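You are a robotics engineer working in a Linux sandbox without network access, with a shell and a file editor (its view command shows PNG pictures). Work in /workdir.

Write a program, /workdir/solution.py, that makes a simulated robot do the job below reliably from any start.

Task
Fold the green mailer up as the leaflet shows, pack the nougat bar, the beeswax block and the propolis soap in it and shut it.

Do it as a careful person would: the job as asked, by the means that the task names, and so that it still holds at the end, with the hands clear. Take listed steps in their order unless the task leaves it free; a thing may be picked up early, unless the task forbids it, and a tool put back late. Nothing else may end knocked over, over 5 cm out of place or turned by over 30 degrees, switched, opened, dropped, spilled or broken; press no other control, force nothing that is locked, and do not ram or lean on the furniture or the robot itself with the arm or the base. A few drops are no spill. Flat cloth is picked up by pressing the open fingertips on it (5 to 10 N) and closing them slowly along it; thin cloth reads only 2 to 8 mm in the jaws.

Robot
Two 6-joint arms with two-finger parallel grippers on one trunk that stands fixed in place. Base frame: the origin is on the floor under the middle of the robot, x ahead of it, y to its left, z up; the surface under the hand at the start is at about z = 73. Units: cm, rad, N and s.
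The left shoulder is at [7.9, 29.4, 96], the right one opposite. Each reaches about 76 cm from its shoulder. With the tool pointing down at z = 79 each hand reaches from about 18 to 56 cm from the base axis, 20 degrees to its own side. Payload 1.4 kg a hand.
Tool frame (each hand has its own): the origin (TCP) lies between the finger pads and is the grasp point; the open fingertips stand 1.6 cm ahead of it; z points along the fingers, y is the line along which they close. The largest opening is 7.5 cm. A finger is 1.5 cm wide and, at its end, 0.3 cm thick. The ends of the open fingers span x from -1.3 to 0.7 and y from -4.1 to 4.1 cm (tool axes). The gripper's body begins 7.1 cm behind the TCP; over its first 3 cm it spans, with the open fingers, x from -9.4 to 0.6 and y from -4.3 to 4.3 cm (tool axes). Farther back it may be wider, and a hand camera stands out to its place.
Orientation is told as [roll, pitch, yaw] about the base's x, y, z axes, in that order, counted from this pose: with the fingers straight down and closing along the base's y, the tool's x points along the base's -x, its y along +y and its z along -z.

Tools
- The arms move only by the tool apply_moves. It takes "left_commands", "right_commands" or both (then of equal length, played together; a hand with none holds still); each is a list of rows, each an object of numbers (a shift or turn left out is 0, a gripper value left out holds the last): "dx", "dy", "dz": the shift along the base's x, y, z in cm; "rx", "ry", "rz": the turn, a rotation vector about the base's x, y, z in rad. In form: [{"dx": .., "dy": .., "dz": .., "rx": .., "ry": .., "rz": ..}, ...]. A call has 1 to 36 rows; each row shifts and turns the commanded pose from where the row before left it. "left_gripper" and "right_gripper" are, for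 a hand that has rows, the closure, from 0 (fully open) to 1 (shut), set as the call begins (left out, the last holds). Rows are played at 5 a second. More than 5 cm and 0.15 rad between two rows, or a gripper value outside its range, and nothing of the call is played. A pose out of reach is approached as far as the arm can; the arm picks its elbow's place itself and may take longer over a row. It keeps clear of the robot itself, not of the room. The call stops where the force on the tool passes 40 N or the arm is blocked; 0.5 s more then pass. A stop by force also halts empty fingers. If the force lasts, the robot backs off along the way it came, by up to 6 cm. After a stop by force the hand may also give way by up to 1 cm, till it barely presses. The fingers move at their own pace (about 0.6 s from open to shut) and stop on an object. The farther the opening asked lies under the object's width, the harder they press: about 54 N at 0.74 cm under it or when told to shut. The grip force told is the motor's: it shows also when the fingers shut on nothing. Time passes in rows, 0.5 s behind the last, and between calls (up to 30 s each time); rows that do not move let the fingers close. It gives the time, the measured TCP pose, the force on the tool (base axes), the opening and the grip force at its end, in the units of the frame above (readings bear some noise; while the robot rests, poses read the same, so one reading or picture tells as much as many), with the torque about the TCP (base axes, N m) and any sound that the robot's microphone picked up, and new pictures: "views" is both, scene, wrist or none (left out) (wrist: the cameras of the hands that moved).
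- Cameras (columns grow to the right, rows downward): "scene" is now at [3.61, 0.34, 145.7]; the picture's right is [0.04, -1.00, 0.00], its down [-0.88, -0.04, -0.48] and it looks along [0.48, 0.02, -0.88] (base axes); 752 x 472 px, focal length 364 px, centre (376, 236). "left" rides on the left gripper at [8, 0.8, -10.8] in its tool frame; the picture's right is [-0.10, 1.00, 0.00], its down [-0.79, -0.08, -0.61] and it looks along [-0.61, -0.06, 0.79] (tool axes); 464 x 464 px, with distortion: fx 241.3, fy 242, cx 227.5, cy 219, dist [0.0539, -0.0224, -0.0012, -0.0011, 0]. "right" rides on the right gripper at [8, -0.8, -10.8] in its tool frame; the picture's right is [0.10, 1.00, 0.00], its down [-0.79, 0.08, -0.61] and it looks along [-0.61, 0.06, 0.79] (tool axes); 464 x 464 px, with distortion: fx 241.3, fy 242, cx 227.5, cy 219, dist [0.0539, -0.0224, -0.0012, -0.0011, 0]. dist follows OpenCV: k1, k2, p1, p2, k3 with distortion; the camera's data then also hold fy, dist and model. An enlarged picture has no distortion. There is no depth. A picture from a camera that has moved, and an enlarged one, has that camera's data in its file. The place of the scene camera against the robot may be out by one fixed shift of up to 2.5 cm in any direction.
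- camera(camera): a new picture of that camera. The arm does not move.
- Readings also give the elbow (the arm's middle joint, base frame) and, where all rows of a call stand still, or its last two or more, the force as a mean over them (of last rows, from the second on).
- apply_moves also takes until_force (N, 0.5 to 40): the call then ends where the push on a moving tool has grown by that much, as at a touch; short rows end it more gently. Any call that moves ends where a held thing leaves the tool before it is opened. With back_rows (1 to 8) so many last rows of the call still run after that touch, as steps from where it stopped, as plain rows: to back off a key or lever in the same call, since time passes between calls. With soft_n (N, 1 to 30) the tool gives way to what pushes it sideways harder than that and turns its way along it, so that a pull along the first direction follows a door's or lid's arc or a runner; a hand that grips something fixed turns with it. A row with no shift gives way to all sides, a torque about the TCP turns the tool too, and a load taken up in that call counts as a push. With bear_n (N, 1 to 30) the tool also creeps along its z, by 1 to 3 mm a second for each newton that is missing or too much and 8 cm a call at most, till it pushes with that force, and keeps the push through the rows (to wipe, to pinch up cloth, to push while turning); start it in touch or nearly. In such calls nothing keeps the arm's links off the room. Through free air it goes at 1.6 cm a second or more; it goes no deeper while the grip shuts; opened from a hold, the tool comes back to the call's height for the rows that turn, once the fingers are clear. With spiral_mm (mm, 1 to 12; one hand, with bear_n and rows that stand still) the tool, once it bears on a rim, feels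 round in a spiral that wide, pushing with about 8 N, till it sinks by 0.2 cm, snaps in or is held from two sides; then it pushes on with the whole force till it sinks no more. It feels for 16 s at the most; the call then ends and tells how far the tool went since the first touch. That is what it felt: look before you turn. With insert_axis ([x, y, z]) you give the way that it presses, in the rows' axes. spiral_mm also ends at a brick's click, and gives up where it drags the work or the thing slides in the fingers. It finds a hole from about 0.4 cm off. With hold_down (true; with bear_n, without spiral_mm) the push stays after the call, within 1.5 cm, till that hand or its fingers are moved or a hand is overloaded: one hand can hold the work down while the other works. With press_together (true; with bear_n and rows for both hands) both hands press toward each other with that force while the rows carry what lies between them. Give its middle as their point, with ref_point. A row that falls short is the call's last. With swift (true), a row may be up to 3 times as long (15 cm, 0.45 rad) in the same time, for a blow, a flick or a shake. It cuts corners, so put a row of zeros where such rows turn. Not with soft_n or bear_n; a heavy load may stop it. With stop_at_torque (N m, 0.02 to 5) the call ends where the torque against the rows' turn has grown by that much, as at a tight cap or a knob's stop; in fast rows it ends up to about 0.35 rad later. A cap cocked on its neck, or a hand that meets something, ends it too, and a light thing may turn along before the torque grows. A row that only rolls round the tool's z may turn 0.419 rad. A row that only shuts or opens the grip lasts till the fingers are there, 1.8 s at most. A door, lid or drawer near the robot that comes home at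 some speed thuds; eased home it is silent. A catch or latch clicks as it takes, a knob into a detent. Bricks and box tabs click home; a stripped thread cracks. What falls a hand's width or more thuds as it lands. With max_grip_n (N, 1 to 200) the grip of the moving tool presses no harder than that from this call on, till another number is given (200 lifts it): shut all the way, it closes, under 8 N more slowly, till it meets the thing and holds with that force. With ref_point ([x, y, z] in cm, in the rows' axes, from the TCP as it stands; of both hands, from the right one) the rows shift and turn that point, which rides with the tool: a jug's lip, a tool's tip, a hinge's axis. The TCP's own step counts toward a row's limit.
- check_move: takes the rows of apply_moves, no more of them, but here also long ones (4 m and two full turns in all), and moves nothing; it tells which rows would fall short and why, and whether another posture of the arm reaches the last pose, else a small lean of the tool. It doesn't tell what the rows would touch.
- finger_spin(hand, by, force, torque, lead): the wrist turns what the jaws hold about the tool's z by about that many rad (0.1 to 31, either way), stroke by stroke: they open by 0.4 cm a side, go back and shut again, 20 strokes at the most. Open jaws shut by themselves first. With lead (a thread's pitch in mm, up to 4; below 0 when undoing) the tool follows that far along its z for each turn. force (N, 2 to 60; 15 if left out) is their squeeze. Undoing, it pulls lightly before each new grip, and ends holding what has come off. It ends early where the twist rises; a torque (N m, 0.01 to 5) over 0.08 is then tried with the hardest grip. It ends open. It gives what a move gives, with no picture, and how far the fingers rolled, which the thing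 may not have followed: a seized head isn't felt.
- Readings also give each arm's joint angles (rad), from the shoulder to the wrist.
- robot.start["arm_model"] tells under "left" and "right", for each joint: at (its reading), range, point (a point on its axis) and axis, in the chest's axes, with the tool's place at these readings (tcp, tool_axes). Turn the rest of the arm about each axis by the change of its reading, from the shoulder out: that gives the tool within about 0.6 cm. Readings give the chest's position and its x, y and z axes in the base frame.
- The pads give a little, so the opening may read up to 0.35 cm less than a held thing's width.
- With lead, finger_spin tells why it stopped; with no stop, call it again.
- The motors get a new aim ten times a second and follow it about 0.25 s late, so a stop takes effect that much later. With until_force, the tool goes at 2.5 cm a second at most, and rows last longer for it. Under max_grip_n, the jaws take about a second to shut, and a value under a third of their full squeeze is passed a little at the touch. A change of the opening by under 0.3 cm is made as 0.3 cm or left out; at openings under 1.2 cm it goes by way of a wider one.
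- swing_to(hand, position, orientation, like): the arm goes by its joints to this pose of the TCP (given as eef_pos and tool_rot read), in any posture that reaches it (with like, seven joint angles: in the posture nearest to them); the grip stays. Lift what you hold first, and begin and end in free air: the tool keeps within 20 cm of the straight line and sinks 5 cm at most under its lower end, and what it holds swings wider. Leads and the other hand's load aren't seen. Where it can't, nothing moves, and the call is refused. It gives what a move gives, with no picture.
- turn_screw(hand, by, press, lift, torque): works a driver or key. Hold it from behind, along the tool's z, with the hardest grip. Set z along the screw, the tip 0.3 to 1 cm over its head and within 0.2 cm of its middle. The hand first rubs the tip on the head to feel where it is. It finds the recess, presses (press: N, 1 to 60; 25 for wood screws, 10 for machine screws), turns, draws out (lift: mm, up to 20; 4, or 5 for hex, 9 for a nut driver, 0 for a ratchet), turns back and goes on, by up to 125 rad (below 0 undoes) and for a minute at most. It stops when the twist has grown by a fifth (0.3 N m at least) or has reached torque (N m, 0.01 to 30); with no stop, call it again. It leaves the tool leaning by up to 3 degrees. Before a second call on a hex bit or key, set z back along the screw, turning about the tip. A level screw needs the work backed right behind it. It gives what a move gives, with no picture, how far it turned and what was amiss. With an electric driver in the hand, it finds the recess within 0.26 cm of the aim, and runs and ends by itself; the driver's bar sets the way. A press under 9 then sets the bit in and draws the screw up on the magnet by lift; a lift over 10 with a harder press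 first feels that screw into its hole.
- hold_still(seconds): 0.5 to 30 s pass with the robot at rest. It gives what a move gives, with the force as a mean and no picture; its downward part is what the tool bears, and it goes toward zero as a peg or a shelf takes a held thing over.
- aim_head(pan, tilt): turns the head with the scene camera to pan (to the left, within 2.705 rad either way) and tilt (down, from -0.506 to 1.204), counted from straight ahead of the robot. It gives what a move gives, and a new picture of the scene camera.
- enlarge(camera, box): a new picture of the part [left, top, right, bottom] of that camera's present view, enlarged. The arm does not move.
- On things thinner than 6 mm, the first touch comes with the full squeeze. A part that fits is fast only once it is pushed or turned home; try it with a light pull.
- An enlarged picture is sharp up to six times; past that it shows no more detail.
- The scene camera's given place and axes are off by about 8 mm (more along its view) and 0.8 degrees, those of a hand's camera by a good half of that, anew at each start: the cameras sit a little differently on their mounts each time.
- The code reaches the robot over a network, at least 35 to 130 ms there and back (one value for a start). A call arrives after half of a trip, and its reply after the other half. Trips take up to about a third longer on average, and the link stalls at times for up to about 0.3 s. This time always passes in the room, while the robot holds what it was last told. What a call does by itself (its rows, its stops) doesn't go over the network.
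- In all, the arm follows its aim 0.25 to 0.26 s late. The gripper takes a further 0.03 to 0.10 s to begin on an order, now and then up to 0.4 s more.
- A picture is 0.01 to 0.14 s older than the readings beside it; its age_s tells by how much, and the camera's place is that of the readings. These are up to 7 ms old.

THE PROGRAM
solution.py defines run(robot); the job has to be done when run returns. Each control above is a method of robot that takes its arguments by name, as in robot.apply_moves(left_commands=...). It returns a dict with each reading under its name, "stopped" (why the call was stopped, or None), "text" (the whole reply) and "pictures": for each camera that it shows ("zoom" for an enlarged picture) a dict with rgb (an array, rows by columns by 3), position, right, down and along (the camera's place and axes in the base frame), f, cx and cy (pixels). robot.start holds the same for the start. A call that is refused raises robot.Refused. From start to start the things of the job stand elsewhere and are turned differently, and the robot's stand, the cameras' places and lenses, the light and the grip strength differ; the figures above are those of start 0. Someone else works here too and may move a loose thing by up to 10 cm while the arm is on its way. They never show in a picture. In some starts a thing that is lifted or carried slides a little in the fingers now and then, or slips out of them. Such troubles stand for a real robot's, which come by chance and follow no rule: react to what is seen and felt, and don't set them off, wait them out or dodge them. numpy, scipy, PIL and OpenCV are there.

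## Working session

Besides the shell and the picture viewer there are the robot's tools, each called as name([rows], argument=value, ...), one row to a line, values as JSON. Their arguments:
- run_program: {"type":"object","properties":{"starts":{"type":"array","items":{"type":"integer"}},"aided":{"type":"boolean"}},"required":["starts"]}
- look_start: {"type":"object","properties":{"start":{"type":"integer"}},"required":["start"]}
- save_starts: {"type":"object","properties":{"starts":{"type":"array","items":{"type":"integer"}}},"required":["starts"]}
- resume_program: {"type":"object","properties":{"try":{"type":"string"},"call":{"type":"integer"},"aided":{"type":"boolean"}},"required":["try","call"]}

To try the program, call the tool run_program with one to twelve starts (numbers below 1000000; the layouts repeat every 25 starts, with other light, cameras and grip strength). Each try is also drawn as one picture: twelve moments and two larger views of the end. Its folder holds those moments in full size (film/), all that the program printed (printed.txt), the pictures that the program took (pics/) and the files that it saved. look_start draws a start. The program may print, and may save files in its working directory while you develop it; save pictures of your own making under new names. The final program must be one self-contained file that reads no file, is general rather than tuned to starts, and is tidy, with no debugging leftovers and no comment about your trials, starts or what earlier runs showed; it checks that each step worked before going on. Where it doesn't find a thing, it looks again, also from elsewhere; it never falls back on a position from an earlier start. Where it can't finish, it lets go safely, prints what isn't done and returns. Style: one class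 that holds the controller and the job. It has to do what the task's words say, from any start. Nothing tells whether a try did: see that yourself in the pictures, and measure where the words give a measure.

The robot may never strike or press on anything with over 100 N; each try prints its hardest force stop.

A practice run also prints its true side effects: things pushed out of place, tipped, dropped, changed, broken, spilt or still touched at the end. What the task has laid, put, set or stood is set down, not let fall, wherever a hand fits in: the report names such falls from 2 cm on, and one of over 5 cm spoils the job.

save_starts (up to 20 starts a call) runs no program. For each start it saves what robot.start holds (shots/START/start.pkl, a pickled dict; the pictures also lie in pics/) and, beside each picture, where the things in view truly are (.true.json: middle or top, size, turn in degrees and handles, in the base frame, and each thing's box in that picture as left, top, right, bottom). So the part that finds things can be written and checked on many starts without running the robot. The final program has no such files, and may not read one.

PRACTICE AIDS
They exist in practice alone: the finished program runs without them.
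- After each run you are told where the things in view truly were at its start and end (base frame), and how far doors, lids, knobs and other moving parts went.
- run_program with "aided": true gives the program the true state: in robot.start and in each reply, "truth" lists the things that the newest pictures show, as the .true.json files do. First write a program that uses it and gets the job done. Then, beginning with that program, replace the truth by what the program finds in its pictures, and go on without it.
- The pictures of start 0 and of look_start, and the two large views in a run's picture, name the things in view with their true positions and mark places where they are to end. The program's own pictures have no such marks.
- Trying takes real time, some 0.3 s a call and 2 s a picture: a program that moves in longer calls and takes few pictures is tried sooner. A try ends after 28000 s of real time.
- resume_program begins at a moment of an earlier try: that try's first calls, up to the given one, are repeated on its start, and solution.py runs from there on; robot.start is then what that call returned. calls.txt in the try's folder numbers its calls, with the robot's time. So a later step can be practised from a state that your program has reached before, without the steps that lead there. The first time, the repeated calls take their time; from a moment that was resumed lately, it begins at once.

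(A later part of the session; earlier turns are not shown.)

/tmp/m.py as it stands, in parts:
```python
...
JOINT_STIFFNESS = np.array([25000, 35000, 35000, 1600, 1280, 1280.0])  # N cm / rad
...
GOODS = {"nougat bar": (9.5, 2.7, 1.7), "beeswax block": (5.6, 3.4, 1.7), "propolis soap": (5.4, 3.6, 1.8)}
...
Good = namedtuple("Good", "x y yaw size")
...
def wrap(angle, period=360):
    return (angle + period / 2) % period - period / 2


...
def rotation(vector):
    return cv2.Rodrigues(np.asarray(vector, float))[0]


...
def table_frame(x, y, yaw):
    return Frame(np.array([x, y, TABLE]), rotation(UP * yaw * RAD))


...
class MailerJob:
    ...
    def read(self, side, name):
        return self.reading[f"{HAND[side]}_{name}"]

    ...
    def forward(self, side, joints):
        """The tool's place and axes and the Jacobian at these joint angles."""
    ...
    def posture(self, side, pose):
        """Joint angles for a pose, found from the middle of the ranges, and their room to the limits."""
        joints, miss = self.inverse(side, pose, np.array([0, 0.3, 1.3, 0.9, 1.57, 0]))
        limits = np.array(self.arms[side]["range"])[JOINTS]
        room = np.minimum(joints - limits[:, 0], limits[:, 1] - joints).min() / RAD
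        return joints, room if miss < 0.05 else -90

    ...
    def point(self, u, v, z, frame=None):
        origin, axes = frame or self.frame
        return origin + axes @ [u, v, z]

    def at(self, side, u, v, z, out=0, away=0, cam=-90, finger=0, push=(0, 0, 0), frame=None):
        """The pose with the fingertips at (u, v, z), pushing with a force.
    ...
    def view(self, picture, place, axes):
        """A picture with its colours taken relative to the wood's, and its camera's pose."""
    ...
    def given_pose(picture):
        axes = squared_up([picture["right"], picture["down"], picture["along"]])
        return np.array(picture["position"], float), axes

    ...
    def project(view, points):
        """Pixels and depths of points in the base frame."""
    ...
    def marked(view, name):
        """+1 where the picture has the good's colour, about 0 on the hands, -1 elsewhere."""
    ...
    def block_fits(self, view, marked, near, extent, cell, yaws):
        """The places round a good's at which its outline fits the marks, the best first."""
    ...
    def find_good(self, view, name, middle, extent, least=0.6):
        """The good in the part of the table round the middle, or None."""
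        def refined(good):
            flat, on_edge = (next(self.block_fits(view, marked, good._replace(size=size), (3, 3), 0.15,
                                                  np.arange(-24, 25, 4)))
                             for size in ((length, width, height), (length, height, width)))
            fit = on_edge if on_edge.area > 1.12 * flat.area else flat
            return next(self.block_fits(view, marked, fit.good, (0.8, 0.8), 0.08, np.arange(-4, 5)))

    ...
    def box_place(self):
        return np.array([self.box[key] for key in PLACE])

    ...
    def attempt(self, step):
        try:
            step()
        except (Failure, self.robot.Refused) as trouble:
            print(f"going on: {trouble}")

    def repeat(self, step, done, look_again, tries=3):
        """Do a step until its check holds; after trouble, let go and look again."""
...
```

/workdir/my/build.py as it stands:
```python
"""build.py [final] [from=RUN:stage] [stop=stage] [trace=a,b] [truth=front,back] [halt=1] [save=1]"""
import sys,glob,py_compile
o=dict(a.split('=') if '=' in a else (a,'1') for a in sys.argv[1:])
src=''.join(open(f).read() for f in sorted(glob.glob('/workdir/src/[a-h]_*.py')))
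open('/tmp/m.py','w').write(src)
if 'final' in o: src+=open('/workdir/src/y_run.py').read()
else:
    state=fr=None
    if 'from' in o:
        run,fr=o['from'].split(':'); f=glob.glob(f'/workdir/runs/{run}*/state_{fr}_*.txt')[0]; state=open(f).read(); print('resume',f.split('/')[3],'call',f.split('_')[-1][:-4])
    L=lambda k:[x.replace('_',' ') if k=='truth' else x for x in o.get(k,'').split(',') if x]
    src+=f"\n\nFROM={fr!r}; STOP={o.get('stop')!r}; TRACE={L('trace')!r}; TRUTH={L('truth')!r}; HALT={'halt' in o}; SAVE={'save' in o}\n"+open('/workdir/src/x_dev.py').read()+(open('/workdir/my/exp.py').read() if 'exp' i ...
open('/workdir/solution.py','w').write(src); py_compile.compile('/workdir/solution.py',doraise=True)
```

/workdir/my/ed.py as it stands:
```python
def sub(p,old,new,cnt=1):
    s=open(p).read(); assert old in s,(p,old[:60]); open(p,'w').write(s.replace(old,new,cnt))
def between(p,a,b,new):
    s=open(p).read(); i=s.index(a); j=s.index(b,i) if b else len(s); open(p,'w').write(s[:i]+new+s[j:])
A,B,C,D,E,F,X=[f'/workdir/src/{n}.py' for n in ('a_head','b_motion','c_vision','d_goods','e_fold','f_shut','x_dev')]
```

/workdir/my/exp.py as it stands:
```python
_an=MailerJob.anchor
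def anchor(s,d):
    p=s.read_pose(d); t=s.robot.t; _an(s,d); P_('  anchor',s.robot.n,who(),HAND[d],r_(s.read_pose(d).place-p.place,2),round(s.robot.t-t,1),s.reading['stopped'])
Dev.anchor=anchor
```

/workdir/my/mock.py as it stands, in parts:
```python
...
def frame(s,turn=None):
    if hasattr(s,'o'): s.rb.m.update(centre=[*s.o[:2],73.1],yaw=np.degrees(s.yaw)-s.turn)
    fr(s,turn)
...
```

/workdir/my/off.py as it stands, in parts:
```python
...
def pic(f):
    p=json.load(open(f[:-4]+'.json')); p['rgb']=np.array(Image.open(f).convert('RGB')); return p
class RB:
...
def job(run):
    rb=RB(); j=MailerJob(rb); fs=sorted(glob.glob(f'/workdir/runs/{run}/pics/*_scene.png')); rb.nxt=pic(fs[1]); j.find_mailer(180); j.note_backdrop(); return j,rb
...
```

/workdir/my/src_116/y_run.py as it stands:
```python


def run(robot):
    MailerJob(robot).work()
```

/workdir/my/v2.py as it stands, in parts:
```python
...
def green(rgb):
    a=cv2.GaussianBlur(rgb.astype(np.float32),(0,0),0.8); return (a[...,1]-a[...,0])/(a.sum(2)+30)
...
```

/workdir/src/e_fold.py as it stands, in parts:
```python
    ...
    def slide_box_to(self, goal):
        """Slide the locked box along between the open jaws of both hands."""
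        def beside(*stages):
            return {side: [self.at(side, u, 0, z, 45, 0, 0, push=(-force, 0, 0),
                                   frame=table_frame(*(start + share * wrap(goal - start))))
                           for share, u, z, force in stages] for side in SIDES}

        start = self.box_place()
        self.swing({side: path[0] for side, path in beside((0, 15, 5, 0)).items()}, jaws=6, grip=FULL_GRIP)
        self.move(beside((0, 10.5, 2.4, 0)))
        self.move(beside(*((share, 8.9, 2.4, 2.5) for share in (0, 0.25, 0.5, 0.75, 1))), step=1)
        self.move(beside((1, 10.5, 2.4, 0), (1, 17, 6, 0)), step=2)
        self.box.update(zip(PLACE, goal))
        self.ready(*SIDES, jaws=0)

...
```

```bash
cd /workdir && cat src/d_goods.py; grep -v "WALLS\| cal " runs/156_start105/log.txt | cut -c1-170 | head -30
```

```text
    # ---------------------------------------------------------- taking a good

    def locate_good(self, name):
        """Find a good from the head, or else with the hand cameras."""
        table = (43, 0), (58, 116)
        good = self.find_good(self.scene_view(), name, *table)
        if good is None:
            self.stand_aside()
            good = self.find_good(self.scene_view(), name, *table)
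        for x, u in ((30, 22), (46, 30)):
            for side in SIDES:
                if good is None:
                    self.swing({side: self.at(side, u, 0, 14, 10, 0, -10, frame=table_frame(x, 0, -90))})
                    good = self.find_good(self.hand_view(side)[0], name, *table)
                    self.ready(side)
        if good is None:
            raise Failure(f"the {name} is not to be seen")
        self.goods[name] = good
        return good

    def grasp_pose(self, grasp, place, z=0.55, back=0.0):
        """The hand at a good's place (x, y, turn), drawn back along its fingers."""
        x, y, turn = place
        pose = self.at(grasp.side, -0.2, 0, z, grasp.pitch, grasp.roll, 0,
                       frame=table_frame(x, y, grasp.side * turn - 90))
        return shifted(pose, back * pose.axes[:, 2] / pose.axes[2, 2])

    def grasps(self, good, for_packing):
        """The ways in which a hand can take the good, the best first."""
        ways = []
        for side, quarter, pitch, roll in product(SIDES, range(4), (15, 25, 5, 35, 45, -10, -20), (0, -10, 10)):
            width = good.size[0] if quarter % 2 else good.size[1]
            if width > 6 or for_packing and (quarter % 2 or roll or not 5 <= pitch <= 25):
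                continue
            turn = wrap(side * (good.yaw + 90 * quarter + 90) + 90) - 90
            cost = (abs(pitch - 15) / 10 + abs(roll) / 2 + 4 * (quarter % 2) + abs(turn + 70) / 90
                    + max(0, side * good.y) / 2)
            ways.append((cost, Grasp(side, turn, pitch, roll, width)))
        for _, grasp in sorted(ways):
            poses = (self.grasp_pose(grasp, (good.x, good.y, grasp.turn), back=back) for back in (0, 5))
            postures = (self.posture(grasp.side, pose) for pose in poses)
            # An arm that is nearly straight is not where its readings say.
            if grasp.side * good.y < 14 and all(room > 5 and joints[ELBOW] > 0.9 for joints, room in postures):
                yield grasp

    def choose_grasp(self, good, for_packing):
        """The best grasp that the arm can get to, if possible with room to spare toward the robot."""
        grasps = list(islice(self.grasps(good, for_packing), 8))
        for spare, grasp in product((1.5, 0), grasps):
            side, place = grasp.side, (good.x - spare, good.y, grasp.turn)
            path = self.swing_path(side, self.grasp_pose(grasp, place, back=8))
            if self.reachable({side: path + [self.grasp_pose(grasp, place, back=back) for back in (4, 0)]}):
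                return grasp
        return None

    def approach(self, name, for_packing):
        """Bring an open hand over the good and make sure with its camera where the good lies."""
        def lies_as_before(seen):
            return (np.hypot(seen.x - good.x, seen.y - good.y) < 1 and abs(wrap(seen.yaw - good.yaw, 180)) < 8
                    and seen.size == good.size)

        hidden = False
        for _ in range(5):
            good = self.goods[name]
            grasp = self.choose_grasp(good, for_packing)
            if grasp is None:
                return None
            side, place = grasp.side, (good.x, good.y, grasp.turn)
            path = self.swing_path(side, self.grasp_pose(grasp, place, back=8))
            self.move({side: path + [self.grasp_pose(grasp, place, back=4)]}, jaws=min(FULL_OPENING, grasp.width + 2.6),
                      grip=FULL_GRIP, step=4)
            seen = self.find_good(self.hand_view(side)[0], name, (good.x, good.y), (28, 28))
            if seen is None and hidden:
                return grasp
            if seen is not None:
                self.goods[name] = seen
                if lies_as_before(seen):
                    return grasp._replace(turn=grasp.turn + side * wrap(seen.yaw - good.yaw, 180))
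            self.move({side: self.grasp_pose(grasp, place, back=9)})
            self.ready(side)
            hidden = seen is None and lies_as_before(self.locate_good(name))
        raise Failure(f"the {name} is not where it was seen")

    def take(self, name, grasp):
        """Close the hand gently on the good and lift it a little."""
        side, good = grasp.side, self.goods[name]
        place = good.x, good.y, grasp.turn
        self.move({side: [self.grasp_pose(grasp, place, back=back) for back in (3.3, 0)]}, step=1, until_force=16)
        self.set_jaws(side, 0, GENTLE_GRIP, rows=7)
        if abs(self.read(side, "width") - grasp.width) > 0.6:
            raise Failure(f"the {name} is not squarely in the jaws")
        self.held = grasp, place
        self.move({side: self.grasp_pose(grasp, place, back=2.5)}, step=1.5, carrying=True)

    def release(self, play):
        grasp, _ = self.held
        self.held = None
        self.set_jaws(grasp.side, min(FULL_OPENING, grasp.width + play))

    def put_back(self):
        """Return a good that is still in the hand to where it was taken."""
        grasp, place = self.held
        side, pose = grasp.side, self.true_pose(grasp.side)
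        if self.read(side, "width") > grasp.width - 0.7:
            u, _, z = self.tip(side)
            height = 6.8 if u < 16 else 3
            self.move({side: shifted(pose, UP * (height - z))})
            self.swing({side: self.grasp_pose(grasp, place, height)})
            self.move({side: self.grasp_pose(grasp, place, 0.65)}, step=1)
        self.release(2)

    def carry_good(self, name, grasp, path, step=3.0):
        self.move({grasp.side: path}, step=step, carrying=True)
        if self.read(grasp.side, "width") < grasp.width - 0.7:
            raise Failure(f"the {name} has slipped from the fingers")

    # ---------------------------------------------------- clearing the table

    def swept_points(self):
        """Where the blank lies now and will pass on its way to the work place."""
        start = self.box_place()
        places = [start + (self.sideways_place() - start) * [min(1, 2 * share), min(1, 2 * share), share]
                  for share in np.linspace(0, 1, 7)]
        return np.vstack([self.edges({**self.box, **dict(zip(PLACE, place))}, self.chest)[0][::3, :2]
                          for place in places])

    def out_of_the_way(self, x, y, size):
        return abs(y) > 34 and np.linalg.norm(self.swept_points() - [x, y], axis=1).min() > size[0] / 2 + 2.5

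    def parking_path(self, name, grasp):
        """The way for a held good to free wood beside the work place."""
        good, side = self.goods[name], grasp.side
        start = np.array([good.x, good.y, grasp.turn])
        others = [other for key, other in self.goods.items() if key != name]
        spots = sorted(product(range(31, 50, 3), range(37, 50, 3)), key=lambda spot: abs(spot[0] - 40) + spot[1])
        for x, u in spots:
            y = -side * u
            crowded = any(np.hypot(x - other.x, y - other.y) < (good.size[0] + other.size[0]) / 2 + 3.5
                          for other in others)
            if crowded or x < self.home - 3 and x < self.table_edge + 5 or not self.out_of_the_way(x, y, good.size):
                continue
            for turn in (-75, -110, -40, -150):
                places = [start + ([x, y, turn] - start) * share for share in np.linspace(0, 1, 6)[1:]]
                path = [self.grasp_pose(grasp, place, back=2.5) for place in places]
                path.append(self.grasp_pose(grasp, places[-1], 0.65))
                if self.room(side, path) > 4 and self.reachable({side: path}):
                    return path, good._replace(x=x, y=y, yaw=good.yaw + side * (turn - grasp.turn))
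        raise Failure(f"there is no free place for the {name}")

    def park(self, name):
        """Lay the good beside the work place, where a hand can take it well."""
        grasp = self.approach(name, for_packing=False)
        if grasp is None:
            raise Failure(f"the {name} is out of reach")
        side = grasp.side
        path, parked = self.parking_path(name, grasp)
        self.take(name, grasp)
        self.carry_good(name, grasp, path[:-1])
        self.carry_good(name, grasp, path[-1:], step=0.8)
        self.goods[name] = parked
        self.release(2)
        self.withdraw(side, 8)
        self.ready(side)

    def clear_table(self):
        for name in GOODS:
            self.locate_good(name)

        def well_placed(name):
            good = self.goods[name]
            return self.out_of_the_way(good.x, good.y, good.size) and any(self.grasps(good, for_packing=True))

        for name in sorted(GOODS, key=lambda name: -abs(self.goods[name].y)):
            self.repeat(lambda: self.park(name), lambda: well_placed(name), lambda: self.locate_good(name), tries=5)
== survey call 0 t 0
 L6 calibrate:858 [29.0,2.5,-35.5] 0.96 d[0.4,0.6,-0.5]
 L27 calibrate:870 [29.0,2.6,-35.7] 0.96 d[0.4,0.7,-0.7]
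== clear_table call 27 t 27.4
 G28 locate_good:885 nou [23.2,32.3,109.0]  d[-0.9,0.2,-1.0] 
 G29 locate_good:885 bee [37.7,32.3,14.0]  d[-0.7,0.2,-3.0] 
 G30 locate_good:885 pro None  [19.1,-16.4,73.9] 
 G32 locate_good:888 pro None  [19.1,-16.4,73.9] 
 G34 locate_good:893 pro [18.3,-16.8,-1.0]  d[-0.8,-0.4,-1.0] 
 G38 approach:951 nou [23.2,32.2,110.0]  d[-0.9,0.1,0.0] 
 G50 approach:951 bee [37.7,32.5,18.0]  d[-0.7,0.4,1.0] 
 G66 approach:951 pro None  [19.1,-16.4,73.9] 
 G69 locate_good:885 pro None  [19.1,-16.4,73.9] 
 G71 locate_good:888 pro None  [19.1,-16.4,73.9] 
 G73 locate_good:893 pro None  [19.1,-16.4,73.9] 
 G76 locate_good:893 pro None  [19.1,-16.4,73.9] 
 G79 locate_good:893 pro None  [19.1,-16.4,73.9] 
 G82 locate_good:893 pro None  [19.1,-16.4,73.9] 
 LET GO 83 Failure('the propolis soap is not to be seen')
 G90 locate_good:885 pro None  [19.1,-16.4,73.9] 
 G92 locate_good:888 pro None  [19.1,-16.4,73.9] 
 G94 locate_good:893 pro None  [19.1,-16.4,73.9] 
 G97 locate_good:893 pro None  [19.1,-16.4,73.9] 
 G100 locate_good:893 pro None  [19.1,-16.4,73.9] 
 G103 locate_good:893 pro None  [19.1,-16.4,73.9] 
 LET GO 104 Failure('the propolis soap is not to be seen')
END 110 160.8 5
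B=-0 L=-0 T=-0 Lbe=0 Lw=0 Rfe=-0 Rbe=0 Ro=-0 Rt=-0 Ri=0 Rw=0
```

```bash
cd /workdir && ls runs/156_start105/pics | head -40 | tr '\n' ' '; cat my/off.py; cat my/mont.py | head -20; sed -n 316,375p src/c_vision.py
```

```text
000_left.json 000_left.png 000_right.json 000_right.png 000_scene.json 000_scene.png 004_scene.json 004_scene.png 005_scene.json 005_scene.png 006_zoom.json 006_zoom.png 007_zoom.json 007_zoom.png 009_right.json 009_right.png 010_left.json 010_left.png 013_right.json 013_right.png 014_left.json 014_left.png 016_right.json 016_right.png 017_left.json 017_left.png 020_right.json 020_right.png 021_left.json 021_left.png 024_right.json 024_right.png 025_left.json 025_left.png 027_right.json 027_right.png 028_left.json 028_left.png 030_zoom.json 030_zoom.png import sys,json,pickle,glob,numpy as np
sys.path.insert(0,'/tmp'); from m import *
from PIL import Image
def pic(f):
    p=json.load(open(f[:-4]+'.json')); p['rgb']=np.array(Image.open(f).convert('RGB')); return p
class RB:
    start=pickle.load(open(glob.glob('/workdir/shots/*/start.pkl')[0],'rb')); nxt=None
    def camera(s,camera): return {'pictures':{camera:s.nxt}}
    def enlarge(s,camera,box): return {'pictures':{'zoom':s.nxt}}
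def job(run):
    rb=RB(); j=MailerJob(rb); fs=sorted(glob.glob(f'/workdir/runs/{run}/pics/*_scene.png')); rb.nxt=pic(fs[1]); j.find_mailer(180); j.note_backdrop(); return j,rb
def zoom(run,call):
    calls=[int(l.split()[0]) for l in open(f'/workdir/runs/{run}/calls.txt') if 'enlarge' in l]; fs=sorted(glob.glob(f'/workdir/runs/{run}/pics/*_zoom.png'))
    return fs[calls[-len(fs):].index(call)]
import sys,glob,numpy as np
from PIL import Image, ImageDraw
# usage: mont.py cols width gamma files...
cols,w,g=int(sys.argv[1]),int(sys.argv[2]),float(sys.argv[3]); fs=sys.argv[4:]
ims=[Image.open(f).convert('RGB') for f in fs]
h=int(w*min(i.height/i.width for i in ims))
M=Image.new('RGB',(cols*w,h*((len(ims)+cols-1)//cols)))
for k,(f,i) in enumerate(zip(fs,ims)):
    s=min(w/i.width,h/i.height); i=i.resize((int(i.width*s),int(i.height*s)),Image.LANCZOS)
    i=Image.fromarray((255*(np.asarray(i)/255.)**g).astype(np.uint8))
    ImageDraw.Draw(i).text((3,3),f.split('/')[-1][:-4],fill=(255,255,0))
    M.paste(i,((k%cols)*w,(k//cols)*h))
M.save('/workdir/my/m.png')

    @staticmethod
    def block_outline(x, y, yaw, size):
        """The faces of a block that lies on the table."""
        ring = np.array([(1, 1, 0), (-1, 1, 0), (-1, -1, 0), (1, -1, 0)]) * (np.array(size) / 2 - 0.05)
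        low = ring @ rotation(UP * yaw * RAD).T + [x, y, TABLE]
        high = low + UP * size[2]
        return [high] + [np.array([low[k], low[k - 1], high[k - 1], high[k]]) for k in range(4)]

    @staticmethod
    def marked(view, name):
        """+1 where the picture has the good's colour, about 0 on the hands, -1 elsewhere."""
        noise, alike = np.float32([0.04, 0.09]), np.zeros(view.green.shape, np.uint8)
        for *colour, darkest in TINTS[name]:
            seen, wanted = view.colour[..., :2] / noise, colour / noise
            share = seen @ wanted / (wanted @ wanted)
            stray = np.linalg.norm(seen - share[..., None] * wanted, axis=2)
            alike |= ((share > 0.55) & (stray < 3.2 * np.maximum(share, 1)) & (view.colour[..., 2] > darkest)
                      & (view.green < 0.7))
        # Drop specks, and fill in the print.
        alike = cv2.morphologyEx(cv2.medianBlur(alike, 3), cv2.MORPH_CLOSE, np.ones((7, 7)))
        hand = (view.colour[..., 1] > 0.3) & (view.colour[..., 2] < -0.25) & (view.green < 0.65)
        return np.where(alike, 1.0, np.where(hand, -0.05, -1.0))

    def block_fits(self, view, marked, near, extent, cell, yaws):
        """The places round a good's at which its outline fits the marks, the best first."""
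        span, middle, height = int(15 / cell) | 1, np.array(near[:2]), near.size[2] / 2
        corner, shape = middle - np.divide(extent, 2), tuple(int(side / cell) + span for side in extent)
        seen = self.from_above(view, marked, corner - span // 2 * cell, shape, cell, height)
        masks, scores = [], []
        for yaw in near.yaw + yaws:
            mask = self.shadow(view, self.block_outline(*middle, yaw, near.size), middle - span // 2 * cell,
                               (span, span), cell, height)
            rim = cv2.dilate(mask, np.ones((int(2.4 / cell) | 1,) * 2)) - mask
            masks.append(mask)
            scores.append(cv2.matchTemplate(seen, mask, cv2.TM_CCORR)
                          - cv2.matchTemplate(np.maximum(seen, 0), rim, cv2.TM_CCORR))
        scores, apart = np.array(scores), span // 2
        while scores.max() > -np.inf:
            k, row, column = best = np.unravel_index(scores.argmax(), scores.shape)
            good = Good(*(corner + np.array([row, column]) * cell), near.yaw + yaws[k], near.size)
            yield Fit(good, scores[best], scores[best] / max(masks[k].sum(), 1))
            scores[:, max(row - apart, 0):row + apart, max(column - apart, 0):column + apart] = -np.inf

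    def find_good(self, view, name, middle, extent, least=0.6):
        """The good in the part of the table round the middle, or None."""
        def refined(good):
            flat, on_edge = (next(self.block_fits(view, marked, good._replace(size=size), (3, 3), 0.15,
                                                  np.arange(-24, 25, 4)))
                             for size in ((length, width, height), (length, height, width)))
            fit = on_edge if on_edge.area > 1.12 * flat.area else flat
            return next(self.block_fits(view, marked, fit.good, (0.8, 0.8), 0.08, np.arange(-4, 5)))

        marked, (length, width, height) = self.marked(view, name), GOODS[name]
        rough = self.block_fits(view, marked, Good(*middle, 0, GOODS[name]), extent, 0.35, np.arange(0, 180, 15))
        best = max((refined(fit.good) for fit in islice(rough, 10)), key=lambda fit: fit.share)
        return best.good if best.share > least else None

    # ------------------------------------------------------------ calibration
```

```bash
cd /workdir && ls runs/156_start105/pics/*.png | xargs -n1 basename | sed -n 20,50p | tr '\n' ' '; grep -n "camera\|enlarge" runs/156_start105/calls.txt | sed -n 15,30p | cut -c1-80
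```

```text
030_zoom.png 031_scene.png 032_scene.png 033_scene.png 035_scene.png 037_right.png 042_left.png 058_left.png 077_right.png 081_scene.png 083_scene.png 085_right.png 089_left.png 093_right.png 097_left.png 107_scene.png 109_scene.png 111_right.png 115_left.png 119_right.png 122_left.png 131_scene.png 25:25 25.1 s camera
27:27 27.4 s enlarge
28:28 28.2 s camera
29:29 28.9 s camera
30:30 29.6 s camera
32:32 32.4 s camera
34:34 36.0 s camera
38:38 44.1 s camera
50:50 65.1 s camera
66:66 83.3 s camera
69:69 87.0 s camera
71:71 89.9 s camera
73:73 93.6 s camera
76:76 100.2 s camera
79:79 106.8 s camera
82:82 113.3 s camera
```

```bash
cd /workdir && P=runs/156_start105/pics; python my/mont.py 3 460 0.8 $P/037_right.png $P/077_right.png $P/085_right.png $P/035_scene.png $P/081_scene.png $P/083_scene.png
```

```text
(no output)
```

View /workdir/my/m.png

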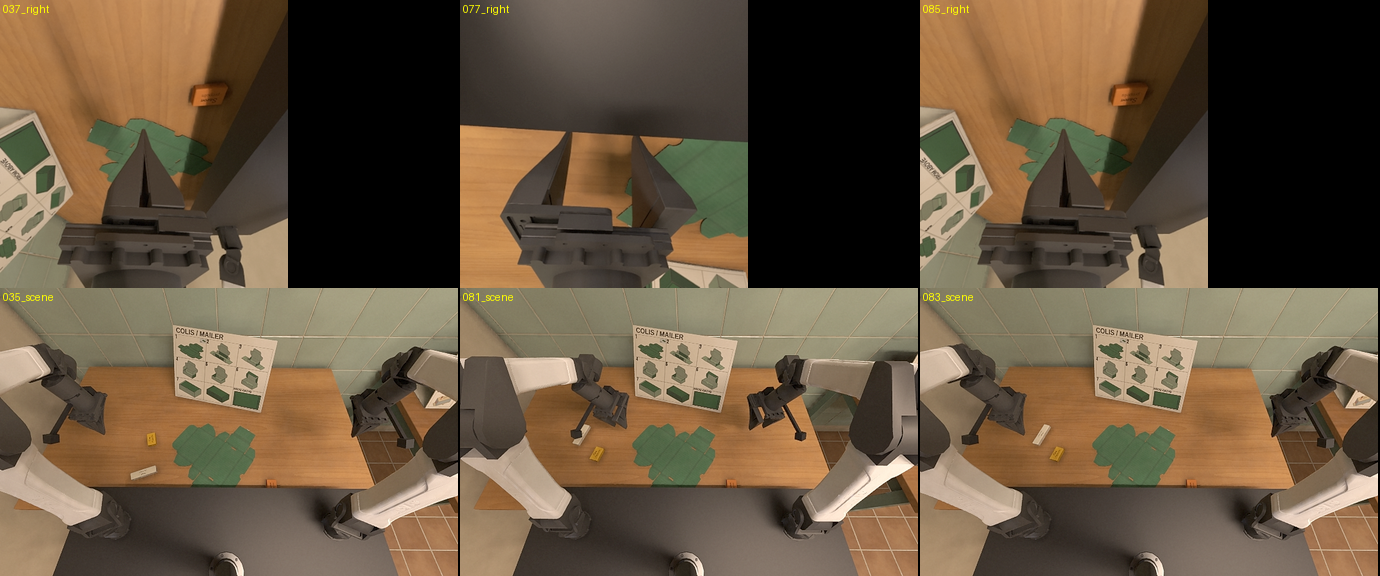

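```bash
cd /workdir && sed -n 1,50p src/c_vision.py; cat my/greg.py | head -40
```

```text
    # ---------------------------------------------------------------- cameras

    def view(self, picture, place, axes):
        """A picture with its colours taken relative to the wood's, and its camera's pose."""
        rgb = cv2.GaussianBlur(picture["rgb"].astype(np.float32), (0, 0), 0.7) + 6
        colour = np.dstack([np.log(rgb[..., 1] / rgb[..., 0]), np.log(rgb[..., 2] / rgb[..., 1]),
                            np.log(rgb.mean(2))])
        woody = (colour[..., 0] < -0.25) & (colour[..., 1] < -0.3)
        colour -= np.median(colour[woody], 0) if woody.mean() > 0.05 else np.float32([-0.4, -0.56, 4.6])
        lens = {key: value for key, value in picture.items() if key in ("f", "fy", "cx", "cy", "dist")}
        return View(place, axes, lens, colour, colour[..., 0] / CARD_COLOUR)

    @staticmethod
    def given_pose(picture):
        axes = squared_up([picture["right"], picture["down"], picture["along"]])
        return np.array(picture["position"], float), axes

    def scene_camera(self, given, error):
        return given[0] + error[:3], rotation(error[3:]) @ given[1]

    def hand_camera(self, side, given, error):
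        """The true pose of a hand's camera from the joint readings and its given place on the tool."""
        joints, mount, mount_axes = given
        place, axes, _ = self.forward(side, joints + error[:6])
        return place + error[6:9] + axes @ (mount + error[9:12]), axes @ rotation(error[12:]) @ mount_axes

    def scene_view(self, top_left=None, bottom_right=None):
        """The head camera's picture, or an enlargement that holds a part of it."""
        if top_left is None:
            picture = self.robot.camera(camera="scene")["pictures"]["scene"]
        else:
            size = np.array(self.overview.green.shape[::-1])
            half = size / 2 * min(1, ((bottom_right - top_left) / size).max())
            middle = np.clip((top_left + bottom_right) / 2, half, size - half)
            box = [int(edge) for edge in (*(middle - half), *(middle + half))]
            picture = self.robot.enlarge(camera="scene", box=box)["pictures"]["zoom"]
        self.scene_given = self.given_pose(picture)
        view = self.view(picture, *self.scene_camera(self.scene_given, self.scene_error))
        if top_left is None:
            self.overview = view
        return view

    def hand_view(self, side):
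        """A hand camera's picture, and the readings that its pose follows from."""
        picture = self.robot.camera(camera=HAND[side])["pictures"][HAND[side]]
        tool, (place, axes) = self.read_pose(side), self.given_pose(picture)
        given = self.joints(side), tool.axes.T @ (place - tool.place), tool.axes.T @ axes
        return self.view(picture, *self.hand_camera(side, given, self.arm_error[side])), given

    @staticmethod
exec(open('/workdir/my/off.py').read())
from multiprocessing import Pool
def one(d):
    j=MailerJob(RB()); p=pic(d+'/pics/000_scene.png'); v=j.view(p,*j.given_pose(p)); T=json.load(open(d+'/pics/000_scene.true.json')); T=T if isinstance(T,list) else next(x for x in T.values() if isinstance(x,list)); T={t['name']:t for t in T}; o=[]
    for n in GOODS:
        g=j.find_good(v,n,(43,0),(58,116)); t=T.get(n)
        if g is None: o.append('miss' if t else 'hid'); continue
        if not t: o.append(f'FALSE {d[-3:]} {n} {g[:2]}'); continue
        e=np.hypot(g.x-t['centre'][0],g.y-t['centre'][1]); a=abs(wrap(g.yaw-t['yaw'],180))
        o.append('ok' if e<4 and a<10 and g.size==GOODS[n] else f'BAD {d[-3:]} {n} {e:.1f} {a:.0f} {g.size}')
    return o
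from collections import Counter
with Pool(4) as P: print(Counter(sum(P.map(one,sorted(glob.glob('/workdir/shots/*'))),[])))
```

```bash
cd /workdir && cat > my/t1.py <<'E'
exec(open('my/off.py').read())
j,rb=job('156_start105'); P='runs/156_start105/pics/'
ims=[]
for f in ('037_right','085_right','035_scene'):
    p=pic(P+f+'.png'); v=j.view(p,*j.given_pose(p))
    m=j.marked(v,'propolis soap')
    g=j.find_good(v,'propolis soap',(19,-16),(10,10),-5)
    fit=next(j.block_fits(v,m,g,(0.8,0.8),0.08,np.arange(-4,5))); print(f,np.round(g[:3],1),g.size,round(fit.share,2))
    px=j.project(v,np.array([[19.1,-16.4,74]]))
    px=np.array(px[0] if isinstance(px,tuple) else px).ravel().astype(int)
    s=v.green.shape[1]/p['rgb'].shape[1]
    sl=(slice(px[1]-50,px[1]+50),slice(px[0]-50,px[0]+50))
    a=p['rgb'][sl]; b=np.dstack([(m[sl]*127+128)]*3).astype(np.uint8)
    c=np.clip(v.colour[sl][...,[0,1,2]]*[300,300,100]+128,0,255).astype(np.uint8)
    ims.append(np.vstack([a,b,np.dstack([c[...,0]]*3),np.dstack([c[...,1]]*3)]))
Image.fromarray(np.hstack([i.reshape(4,100,100,3).transpose(1,0,2,3).reshape(100,400,3) for i in ims]).reshape(100,3,400,3).transpose(1,0,2,3).reshape(300,400,3)).resize((1000,750),0).save('my/m.png')
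E
python my/t1.py
```

```text
037_right [ 18.8 -14.4  -1. ] (5.4, 3.6, 1.8) 0.8
085_right [ 18.8 -14.4  -1. ] (5.4, 3.6, 1.8) 0.78
035_scene [ 18.9 -16.5   3. ] (5.4, 3.6, 1.8) 0.43
```

```bash
cd /workdir && cat > my/t1.py <<'E'
exec(open('my/off.py').read())
j,rb=job('156_start105'); P='runs/156_start105/pics/'
ims=[]
for f in ('037_right','085_right','035_scene'):
    p=pic(P+f+'.png'); v=j.view(p,*j.given_pose(p))
    m=j.marked(v,'propolis soap')
    print(f,j.find_good(v,'propolis soap',(43,0),(58,116)))
    print([ (round(x.good.x),round(x.good.y),round(x.area),round(x.share,2)) for x in islice(j.block_fits(v,m,Good(43,0,0,GOODS['propolis soap']),(58,116),.35,np.arange(0,180,15)),14)])
    ims.append(cv2.resize((m*127+128).astype(np.uint8),(int(m.shape[1]*400/m.shape[0]),400)))
Image.fromarray(np.hstack(ims)).save('my/m.png')
E
python my/t1.py
```

```text
037_right Good(x=np.float64(18.770000000000003), y=np.float64(-14.350000000000003), yaw=np.int64(-3), size=(5.4, 3.6, 1.8))
[(19, -15, 101, np.float32(0.32)), (16, -39, 0, np.float32(0.0)), (71, -38, 0, np.float32(0.0)), (53, -40, 0, np.float32(0.0)), (24, -42, 0, np.float32(0.0)), (23, -51, 0, np.float32(0.0)), (63, -40, 0, np.float32(0.0)), (71, -30, 0, np.float32(0.0)), (32, -35, 0, np.float32(0.0)), (69, -20, 0, np.float32(0.0)), (38, -54, 0, np.float32(0.0)), (59, -23, 0, np.float32(0.0)), (51, -32, 0, np.float32(0.0)), (46, -51, 0, np.float32(0.0))]
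085_right Good(x=np.float64(18.830000000000002), y=np.float64(-14.420000000000005), yaw=np.int64(-1), size=(5.4, 3.6, 1.8))
[(19, -14, 98, np.float32(0.31)), (24, -46, 0, np.float32(0.0)), (58, -39, 0, np.float32(0.0)), (14, -43, 0, np.float32(0.0)), (42, -45, 0, np.float32(0.0)), (69, -43, 0, np.float32(0.0)), (42, -53, 0, np.float32(0.0)), (61, -51, 0, np.float32(0.0)), (56, -25, 0, np.float32(0.0)), (22, -39, 0, np.float32(0.0)), (64, -24, 0, np.float32(0.0)), (14, -54, 0, np.float32(0.0)), (49, -37, 0, np.float32(0.0)), (24, -56, 0, np.float32(0.0))]
035_scene None
[(19, -16, 73, np.float32(0.35)), (14, -30, -10, np.float32(-0.05)), (14, 29, -10, np.float32(-0.05)), (14, -2, -10, np.float32(-0.05)), (14, 18, -10, np.float32(-0.05)), (14, 7, -10, np.float32(-0.05)), (14, 40, -10, np.float32(-0.05)), (15, -38, -10, np.float32(-0.05)), (46, 58, -73, np.float32(-0.32)), (16, 47, -88, np.float32(-0.4)), (44, -58, -93, np.float32(-0.41)), (16, -45, -118, np.float32(-0.54)), (56, -58, -139, np.float32(-0.64)), (53, 58, -180, np.float32(-0.83))]
```

View /workdir/my/m.png

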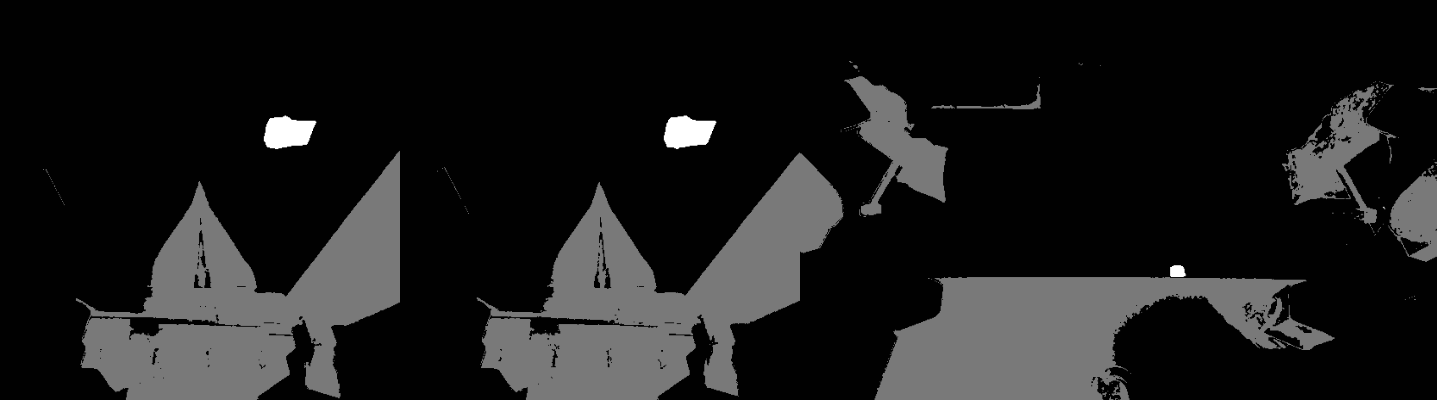

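```bash
cd /workdir && cat > my/t1.py <<'E'
exec(open('my/off.py').read())
import time
j,rb=job('156_start105'); P='runs/156_start105/pics/'
rng=np.random.default_rng(0); o=[]; t=time.time()
for f in ('037_right','085_right'):
    p=pic(P+f+'.png'); pl,ax=j.given_pose(p)
    for k in range(10):
        v=j.view(p,pl+rng.normal(0,.5,3),rotation(rng.normal(0,.04,3))@ax)
        g=j.find_good(v,'propolis soap',(43,0),(58,116)); o.append(None if g is None else int(wrap(g.yaw,180)))
print(o,time.time()-t)
E
python my/t1.py
python - <<'E'
import os; os.chdir('/workdir'); exec(open('my/ed.py').read())
sub(C,'''        def refined(good):
            flat, on_edge''','''        def refined(good):
            good = next(self.block_fits(view, marked, good, (4, 4), 0.3, np.arange(0, 180, 15))).good
            flat, on_edge''')
sub(C,'''        best = max((refined(fit.good) for fit in islice(rough, 10)), key=lambda fit: fit.share)
        return best.good if best.share > least else None''','''        fits = (refined(fit.good) for fit in islice(rough, 10) if fit.area > 0)
        best = max(fits, key=lambda fit: fit.share, default=None)
        return best.good if best and best.share > least else None''')
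E
python my/build.py >/dev/null; python my/t1.py; python my/greg.py
```

```text
[-1, 3, None, 0, -10, -3, 0, 1, -4, -3, -5, -1, -1, -6, 1, 0, -9, -17, -3, -3] 13.600008249282837
[0, -5, -2, 0, 0, -1, 0, 1, -2, -3, -5, -8, -1, -4, 1, 0, -13, -6, -1, -3] 15.850084066390991
Counter({'ok': 95, 'miss': 36, 'BAD /13 nougat bar 4.5 1 (9.5, 2.7, 1.7)': 1, 'BAD 200 nougat bar 4.4 1 (9.5, 2.7, 1.7)': 1, 'BAD 200 beeswax block 4.4 3 (5.6, 3.4, 1.7)': 1, 'BAD 200 propolis soap 4.2 2 (5.4, 3.6, 1.8)': 1})
```

```bash
cd /workdir && python - <<'E'
import os; os.chdir('/workdir'); exec(open('my/ed.py').read())
sub(C,'''        fits = (refined(fit.good) for fit in islice(rough, 10) if fit.area > 0)
        best = max(fits, key=lambda fit: fit.share, default=None)
        return best.good if best and best.share > least else None''','''        best = max((refined(fit.good) for fit in islice(rough, 10)), key=lambda fit: fit.share)
        return best.good if best.share > least else None''')
E
grep -n "LID_PLACE\|self.home" src/*.py | cut -c1-150; python my/build.py from=156_start107:pack_goods trace=slide_box_to halt
```

```text
src/a_head.py:43:LID_PLACE = 39.3  # x of the box at which the hands reach its open lid best
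src/a_head.py:172:        self.table_edge, self.home = 0.0, 40.0
src/a_head.py:173:        self.frame = table_frame(self.home, 0, -90)
src/d_goods.py:141:            if crowded or x < self.home - 3 and x < self.table_edge + 5 or not self.out_of_the_way(x, y, good.size):
src/e_fold.py:9:        return np.array([self.home, 0, self.box["yaw"] - wrap(self.box["yaw"], 180)])
src/e_fold.py:204:        self.carry_box(side, grip, np.array([self.home, 0, 35 * side * first_half - 90]))
src/e_fold.py:242:        goal = np.array([self.home, 0, -90])
src/e_fold.py:493:        self.home = LID_PLACE
src/f_shut.py:329:        self.home = np.clip(self.table_edge + 7.5, 40, 41.5)
resume 156_start107 call 331
```

resume_program(try="156_start107", call=331, aided=true)

```text
start 107: the program ran to its end; ended at 497 s after 20 calls; force stops 0; side effects: none; picture: runs/157_start107/film.png
truly, at the start (base frame, cm): green mailer middle [55.6, 11.7, 73.1], turned 114.0 degrees; nougat bar middle [50.1, 41.1, 73.8], turned 12.0 degrees; green mailer inside top [55.2, 11.6, 73.3], turned 114.0 degrees; beeswax block middle [39.9, 31.5, 73.8], turned 146.0 degrees; propolis soap middle [44.3, -8.9, 73.9], turned -162.0 degrees; green mailer tuck flap middle [36.8, 3.5, 73.1], turned to -0.0 degrees (shut 90.0, open 0.0); green mailer lid middle [42.8, 6.1, 73.1], turned to -0.0 degrees (shut 90.0, open 0.0); green mailer left lid wing middle [46.3, -2.0, 73.1], turned to 0.0 degrees (shut 90.0, open 0.0); green mailer right lid wing middle [39.2, 14.3, 73.1], turned to 0.0 degrees (shut 90.0, open 0.0); green mailer back wall middle [49.1, 8.9, 73.1], turned to -0.0 degrees (shut 90.0, open 0.0); green mailer right back ear middle [45.3, 18.1, 73.1], turned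 to 0.0 degrees (shut 90.0, open 0.0); green mailer right inner wall middle [49.1, 26.5, 73.1], turned to 0.0 degrees (shut 90.0, open 0.0); green mailer left back ear middle [53.3, -0.2, 73.1], turned to 0.0 degrees (shut 90.0, open 0.0); green mailer right wall top middle [50.2, 24.1, 73.1], turned to -0.0 degrees (shut 90.0, open 0.0); green mailer right outer wall middle [51.3, 21.6, 73.1], turned to -0.0 degrees (shut 90.0, open 0.0); green mailer left outer wall middle [59.9, 1.9, 73.1], turned to -0.0 degrees (shut 90.0, open 0.0)
truly, at the end (base frame, cm): green mailer middle [41.4, 0.3, 73.1], turned -89.0 degrees; nougat bar middle [50.1, 41.1, 73.8], turned 12.0 degrees; green mailer inside top [41.8, 0.3, 73.3], turned -89.0 degrees; beeswax block middle [38.9, 36.9, 73.8], turned 166.0 degrees; propolis soap middle [39.8, -36.3, 73.9], turned -164.0 degrees; green mailer right wall top middle [41.5, -7.7, 77.9], turned to 92.8 degrees (shut 90.0, open 0.0); green mailer left wall top middle [41.3, 8.4, 77.9], turned to 93.7 degrees (shut 90.0, open 0.0); green mailer right lid wing middle [47.6, -8.5, 82.3], turned to -1.1 degrees (shut 90.0, open 0.0); green mailer left lid wing middle [47.4, 9.3, 82.3], turned to -1.2 degrees (shut 90.0, open 0.0); green mailer right front ear middle [38.8, -7.7, 75.4], turned to 89.3 degrees (shut 90.0, open 0.0); green mailer right outer wall middle [41.5, -8.0, 75.6], turned to 89.4 degrees (shut 90.0, open 0.0); green mailer left outer wall middle [41.2, 8.7, 75.6], turned to 89.4 degrees (shut 90.0, open 0.0); green mailer right inner wall middle [41.5, -7.3, 75.6], turned to 86.4 degrees (shut 90.0, open 0.0); green mailer left inner wall middle [41.3, 8.0, 75.6], turned to 85.4 degrees (shut 90.0, open 0.0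); green mailer right back ear middle [44.2, -7.6, 75.4], turned to 89.3 degrees (shut 90.0, open 0.0); green mailer left back ear middle [44.0, 8.4, 75.4], turned to 89.3 degrees (shut 90.0, open 0.0)
truly, parts that move: green mailer tuck flap turns from 90 (shut) to 0 (open) degrees: -0 at the start, -0.1 to 1.2 on the way, 1.2 at the end; green mailer lid turns from 90 (shut) to 0 (open) degrees: -0 at the start, -40.6 to 2.1 on the way, -16.3 at the end; green mailer left lid wing turns from 90 (shut) to 0 (open) degrees: 0 at the start, -2 to 0 on the way, -1.2 at the end; green mailer right lid wing turns from 90 (shut) to 0 (open) degrees: 0 at the start, -1.1 to 0.1 on the way, -1.1 at the end; green mailer back wall turns from 90 (shut) to 0 (open) degrees: -0 at the start, -0 to 139 on the way, 88.9 at the end; green mailer right back ear turns from 90 (shut) to 0 (open) degrees: 0 at the start, -10.4 to 130.1 on the way, 89.3 at the end; green mailer right inner wall turns from 90 (shut) to 0 (open) degrees: 0 at the start, 0 to 110.2 on the way, 86.4 at the end; green mailer left back ear turns from 90 (shut) to 0 (open) degrees: 0 at the start, -7.6 to 136.6 on the way, 89.3 at the end
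trying again: a step did not work after several tries
```

```bash
cd /workdir && cut -c1-190 runs/157_start107/log.txt | head -7; python - <<'E'
import sys; sys.path.insert(0,'/tmp')
exec(open('/workdir/my/off.py').read())
j=MailerJob(RB()); j.frame=table_frame(41,0,-90)
for out in (45,30,20):
  for f in (2.5,):
    p=j.at(1,8.9,0,2.4,out,0,0,push=(-f,0,0)); q,room=j.posture(1,p); J=j.forward(1,q)[2]; lead=p.wrench@J/JOINT_STIFFNESS
    pl,ax,_=j.forward(1,q+lead); tip=pl+ax@[.15,0,1.8]; print(out,round(room),np.round(j.frame.axes.T@(tip-j.point(8.9,0,2.4)),2), np.round(j.frame.axes.T@p.axes,2).T.tolist())
E
```

```text
== pack_goods call 331 t 0
  332 slide_box_to:1283 r[14.9,-0.2,5.0] e[-0.1,-0.2,0.0] F[0,-2,1] w6.0 l[14.9,0.0,5.3] e[-0.1,0.0,0.3] F[0,-2,1] w6.0
  333 slide_box_to:1284 r[10.3,-0.1,2.7] e[-0.2,-0.1,0.3] F[0,-3,3] w6.0 l[10.3,0.0,2.6] e[-0.2,0.0,0.2] F[0,0,1] w6.0
  334 slide_box_to:1285 r[8.9,-2.4,2.4] e[-0.1,-0.1,-0.0] F[3,4,-2] w6.0 l[8.5,-2.7,2.4] e[-0.3,-0.1,-0.0] F[3,3,-1] w6.0
  335 slide_box_to:1286 r[17.1,-2.2,6.0] e[-0.1,-0.0,0.0] F[0,3,-4] w6.0 l[16.5,-2.7,6.0] e[-0.3,-0.1,-0.0] F[-1,0,-2] w6.0
  336 slide_box_to:1288 r[25.0,-4.5,12.0] e[-0.2,-0.1,-0.0] F[0,4,0] w0.0 l[24.4,-4.9,12.0] e[-0.4,0.1,0.0] F[1,-1,-1] w0.0
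 L337 bring:1294 [41.8,0.0,-90.2] 0.98 d[0.5,-0.4,-1.2]
45 46 [-0.64 -0.01  0.36] [[0.71, 0.0, -0.71], [0.0, -1.0, 0.0], [-0.71, 0.0, -0.71]]
30 56 [-0.82  0.08  0.28] [[0.87, -0.0, -0.5], [0.0, -1.0, 0.0], [-0.5, 0.0, -0.87]]
20 58 [-0.92  0.14  0.18] [[0.94, -0.0, -0.34], [0.0, -1.0, 0.0], [-0.34, 0.0, -0.94]]
```

```bash
cd /workdir && python - <<'E'
import os; os.chdir('/workdir'); exec(open('my/ed.py').read())
sub(E,'''((share, 8.9, 2.4, 2.5) for share in (0, 0.25, 0.5, 0.75, 1))''','''((share, 8.3, 2.4, 3.5) for share in (0, 0.25, 0.5, 0.75, 1))''')
sub(E,'''        goal = np.array([self.home, 0, -90])
        self.repeat(bring, lambda: (np.abs(wrap(goal - self.box_place())) < slack).all(), self.look)''','''        def there():
            return (np.abs(wrap(goal - self.box_place())) < slack).all()

        goal = np.array([self.home, 0, -90])
        self.attempt(partial(self.repeat, bring, there, self.look))''')
E
python my/build.py from=156_start107:pack_goods trace=slide_box_to
```

```text
resume 156_start107 call 331
```

resume_program(try="156_start107", call=331, aided=true)

```text
start 107: the program ran to its end; ended at 854 s after 227 calls; force stops 0; side effects: none; picture: runs/158_start107/film.png
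truly, at the start (base frame, cm): green mailer middle [55.6, 11.7, 73.1], turned 114.0 degrees; nougat bar middle [50.1, 41.1, 73.8], turned 12.0 degrees; green mailer inside top [55.2, 11.6, 73.3], turned 114.0 degrees; beeswax block middle [39.9, 31.5, 73.8], turned 146.0 degrees; propolis soap middle [44.3, -8.9, 73.9], turned -162.0 degrees; green mailer tuck flap middle [36.8, 3.5, 73.1], turned to -0.0 degrees (shut 90.0, open 0.0); green mailer lid middle [42.8, 6.1, 73.1], turned to -0.0 degrees (shut 90.0, open 0.0); green mailer left lid wing middle [46.3, -2.0, 73.1], turned to 0.0 degrees (shut 90.0, open 0.0); green mailer right lid wing middle [39.2, 14.3, 73.1], turned to 0.0 degrees (shut 90.0, open 0.0); green mailer back wall middle [49.1, 8.9, 73.1], turned to -0.0 degrees (shut 90.0, open 0.0); green mailer right back ear middle [45.3, 18.1, 73.1], turned to 0.0 degrees (shut 90.0, open 0.0); green mailer right inner wall middle [49.1, 26.5, 73.1], turned to 0.0 degrees (shut 90.0, open 0.0); green mailer left back ear middle [53.3, -0.2, 73.1], turned to 0.0 degrees (shut 90.0, open 0.0); green mailer right wall top middle [50.2, 24.1, 73.1], turned to -0.0 degrees (shut 90.0, open 0.0); green mailer right outer wall middle [51.3, 21.6, 73.1], turned to -0.0 degrees (shut 90.0, open 0.0); green mailer left outer wall middle [59.9, 1.9, 73.1], turned to -0.0 degrees (shut 90.0, open 0.0)
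truly, at the end (base frame, cm): green mailer middle [39.3, 0.0, 73.1], turned -93.0 degrees; green mailer right wall top middle [38.8, -8.0, 77.9], turned to 91.8 degrees (shut 90.0, open 0.0); green mailer left wall top middle [39.8, 8.0, 77.9], turned to 92.9 degrees (shut 90.0, open 0.0); green mailer right outer wall middle [38.8, -8.4, 75.6], turned to 89.4 degrees (shut 90.0, open 0.0); green mailer left front ear middle [37.1, 8.1, 75.4], turned to 89.3 degrees (shut 90.0, open 0.0); green mailer left outer wall middle [39.8, 8.3, 75.6], turned to 89.4 degrees (shut 90.0, open 0.0); green mailer right front ear middle [36.1, -7.9, 75.4], turned to 89.3 degrees (shut 90.0, open 0.0); green mailer right inner wall middle [38.8, -7.7, 75.6], turned to 87.3 degrees (shut 90.0, open 0.0); green mailer right lid wing middle [38.9, -7.3, 76.1], turned to 88.6 degrees (shut 90.0, open 0.0); green mailer left inner wall middle [39.7, 7.6, 75.6], turned to 86.2 degrees (shut 90.0, open 0.0); green mailer left lid wing middle [39.8, 7.2, 76.1], turned to 88.6 degrees (shut 90.0, open 0.0); green mailer lid middle [39.3, 0.0, 77.8], turned to 91.1 degrees (shut 90.0, open 0.0); green mailer front wall middle [34.6, 0.3, 75.5], turned to 89.3 degrees (shut 90.0, open 0.0); green mailer tuck flap middle [34.9, 0.2, 75.5], turned to 88.4 degrees (shut 90.0, open 0.0); green mailer back wall middle [43.9, -0.3, 75.6], turned to 91.2 degrees (shut 90.0, open 0.0)
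truly, parts that move: green mailer tuck flap turns from 90 (shut) to 0 (open) degrees: -0 at the start, -16.1 to 127.6 on the way, 88.4 at the end; green mailer lid turns from 90 (shut) to 0 (open) degrees: -0 at the start, -23.3 to 91.1 on the way, 91.1 at the end; green mailer left lid wing turns from 90 (shut) to 0 (open) degrees: 0 at the start, -1.2 to 122.3 on the way, 88.6 at the end; green mailer right lid wing turns from 90 (shut) to 0 (open) degrees: 0 at the start, -4 to 134.7 on the way, 88.6 at the end; green mailer back wall turns from 90 (shut) to 0 (open) degrees: -0 at the start, -0 to 91.6 on the way, 91.2 at the end; green mailer right back ear turns from 90 (shut) to 0 (open) degrees: 0 at the start, 0 to 0 on the way, 0 at the end; green mailer right inner wall turns from 90 (shut) to 0 (open) degrees: 0 at the start, 0 to 87.3 on the way, 87.3 at the end; green mailer left back ear turns from 90 (shut) to 0 (open) degrees: 0 at the start, 0 to 0 on the way, 0 at the end
going on: a step did not work after several tries
going on: a step did not work after several tries
going on: a step did not work after several tries
trying again: the propolis soap is not squarely in the jaws
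going on: a step did not work after several tries
going on: a step did not work after several tries
```

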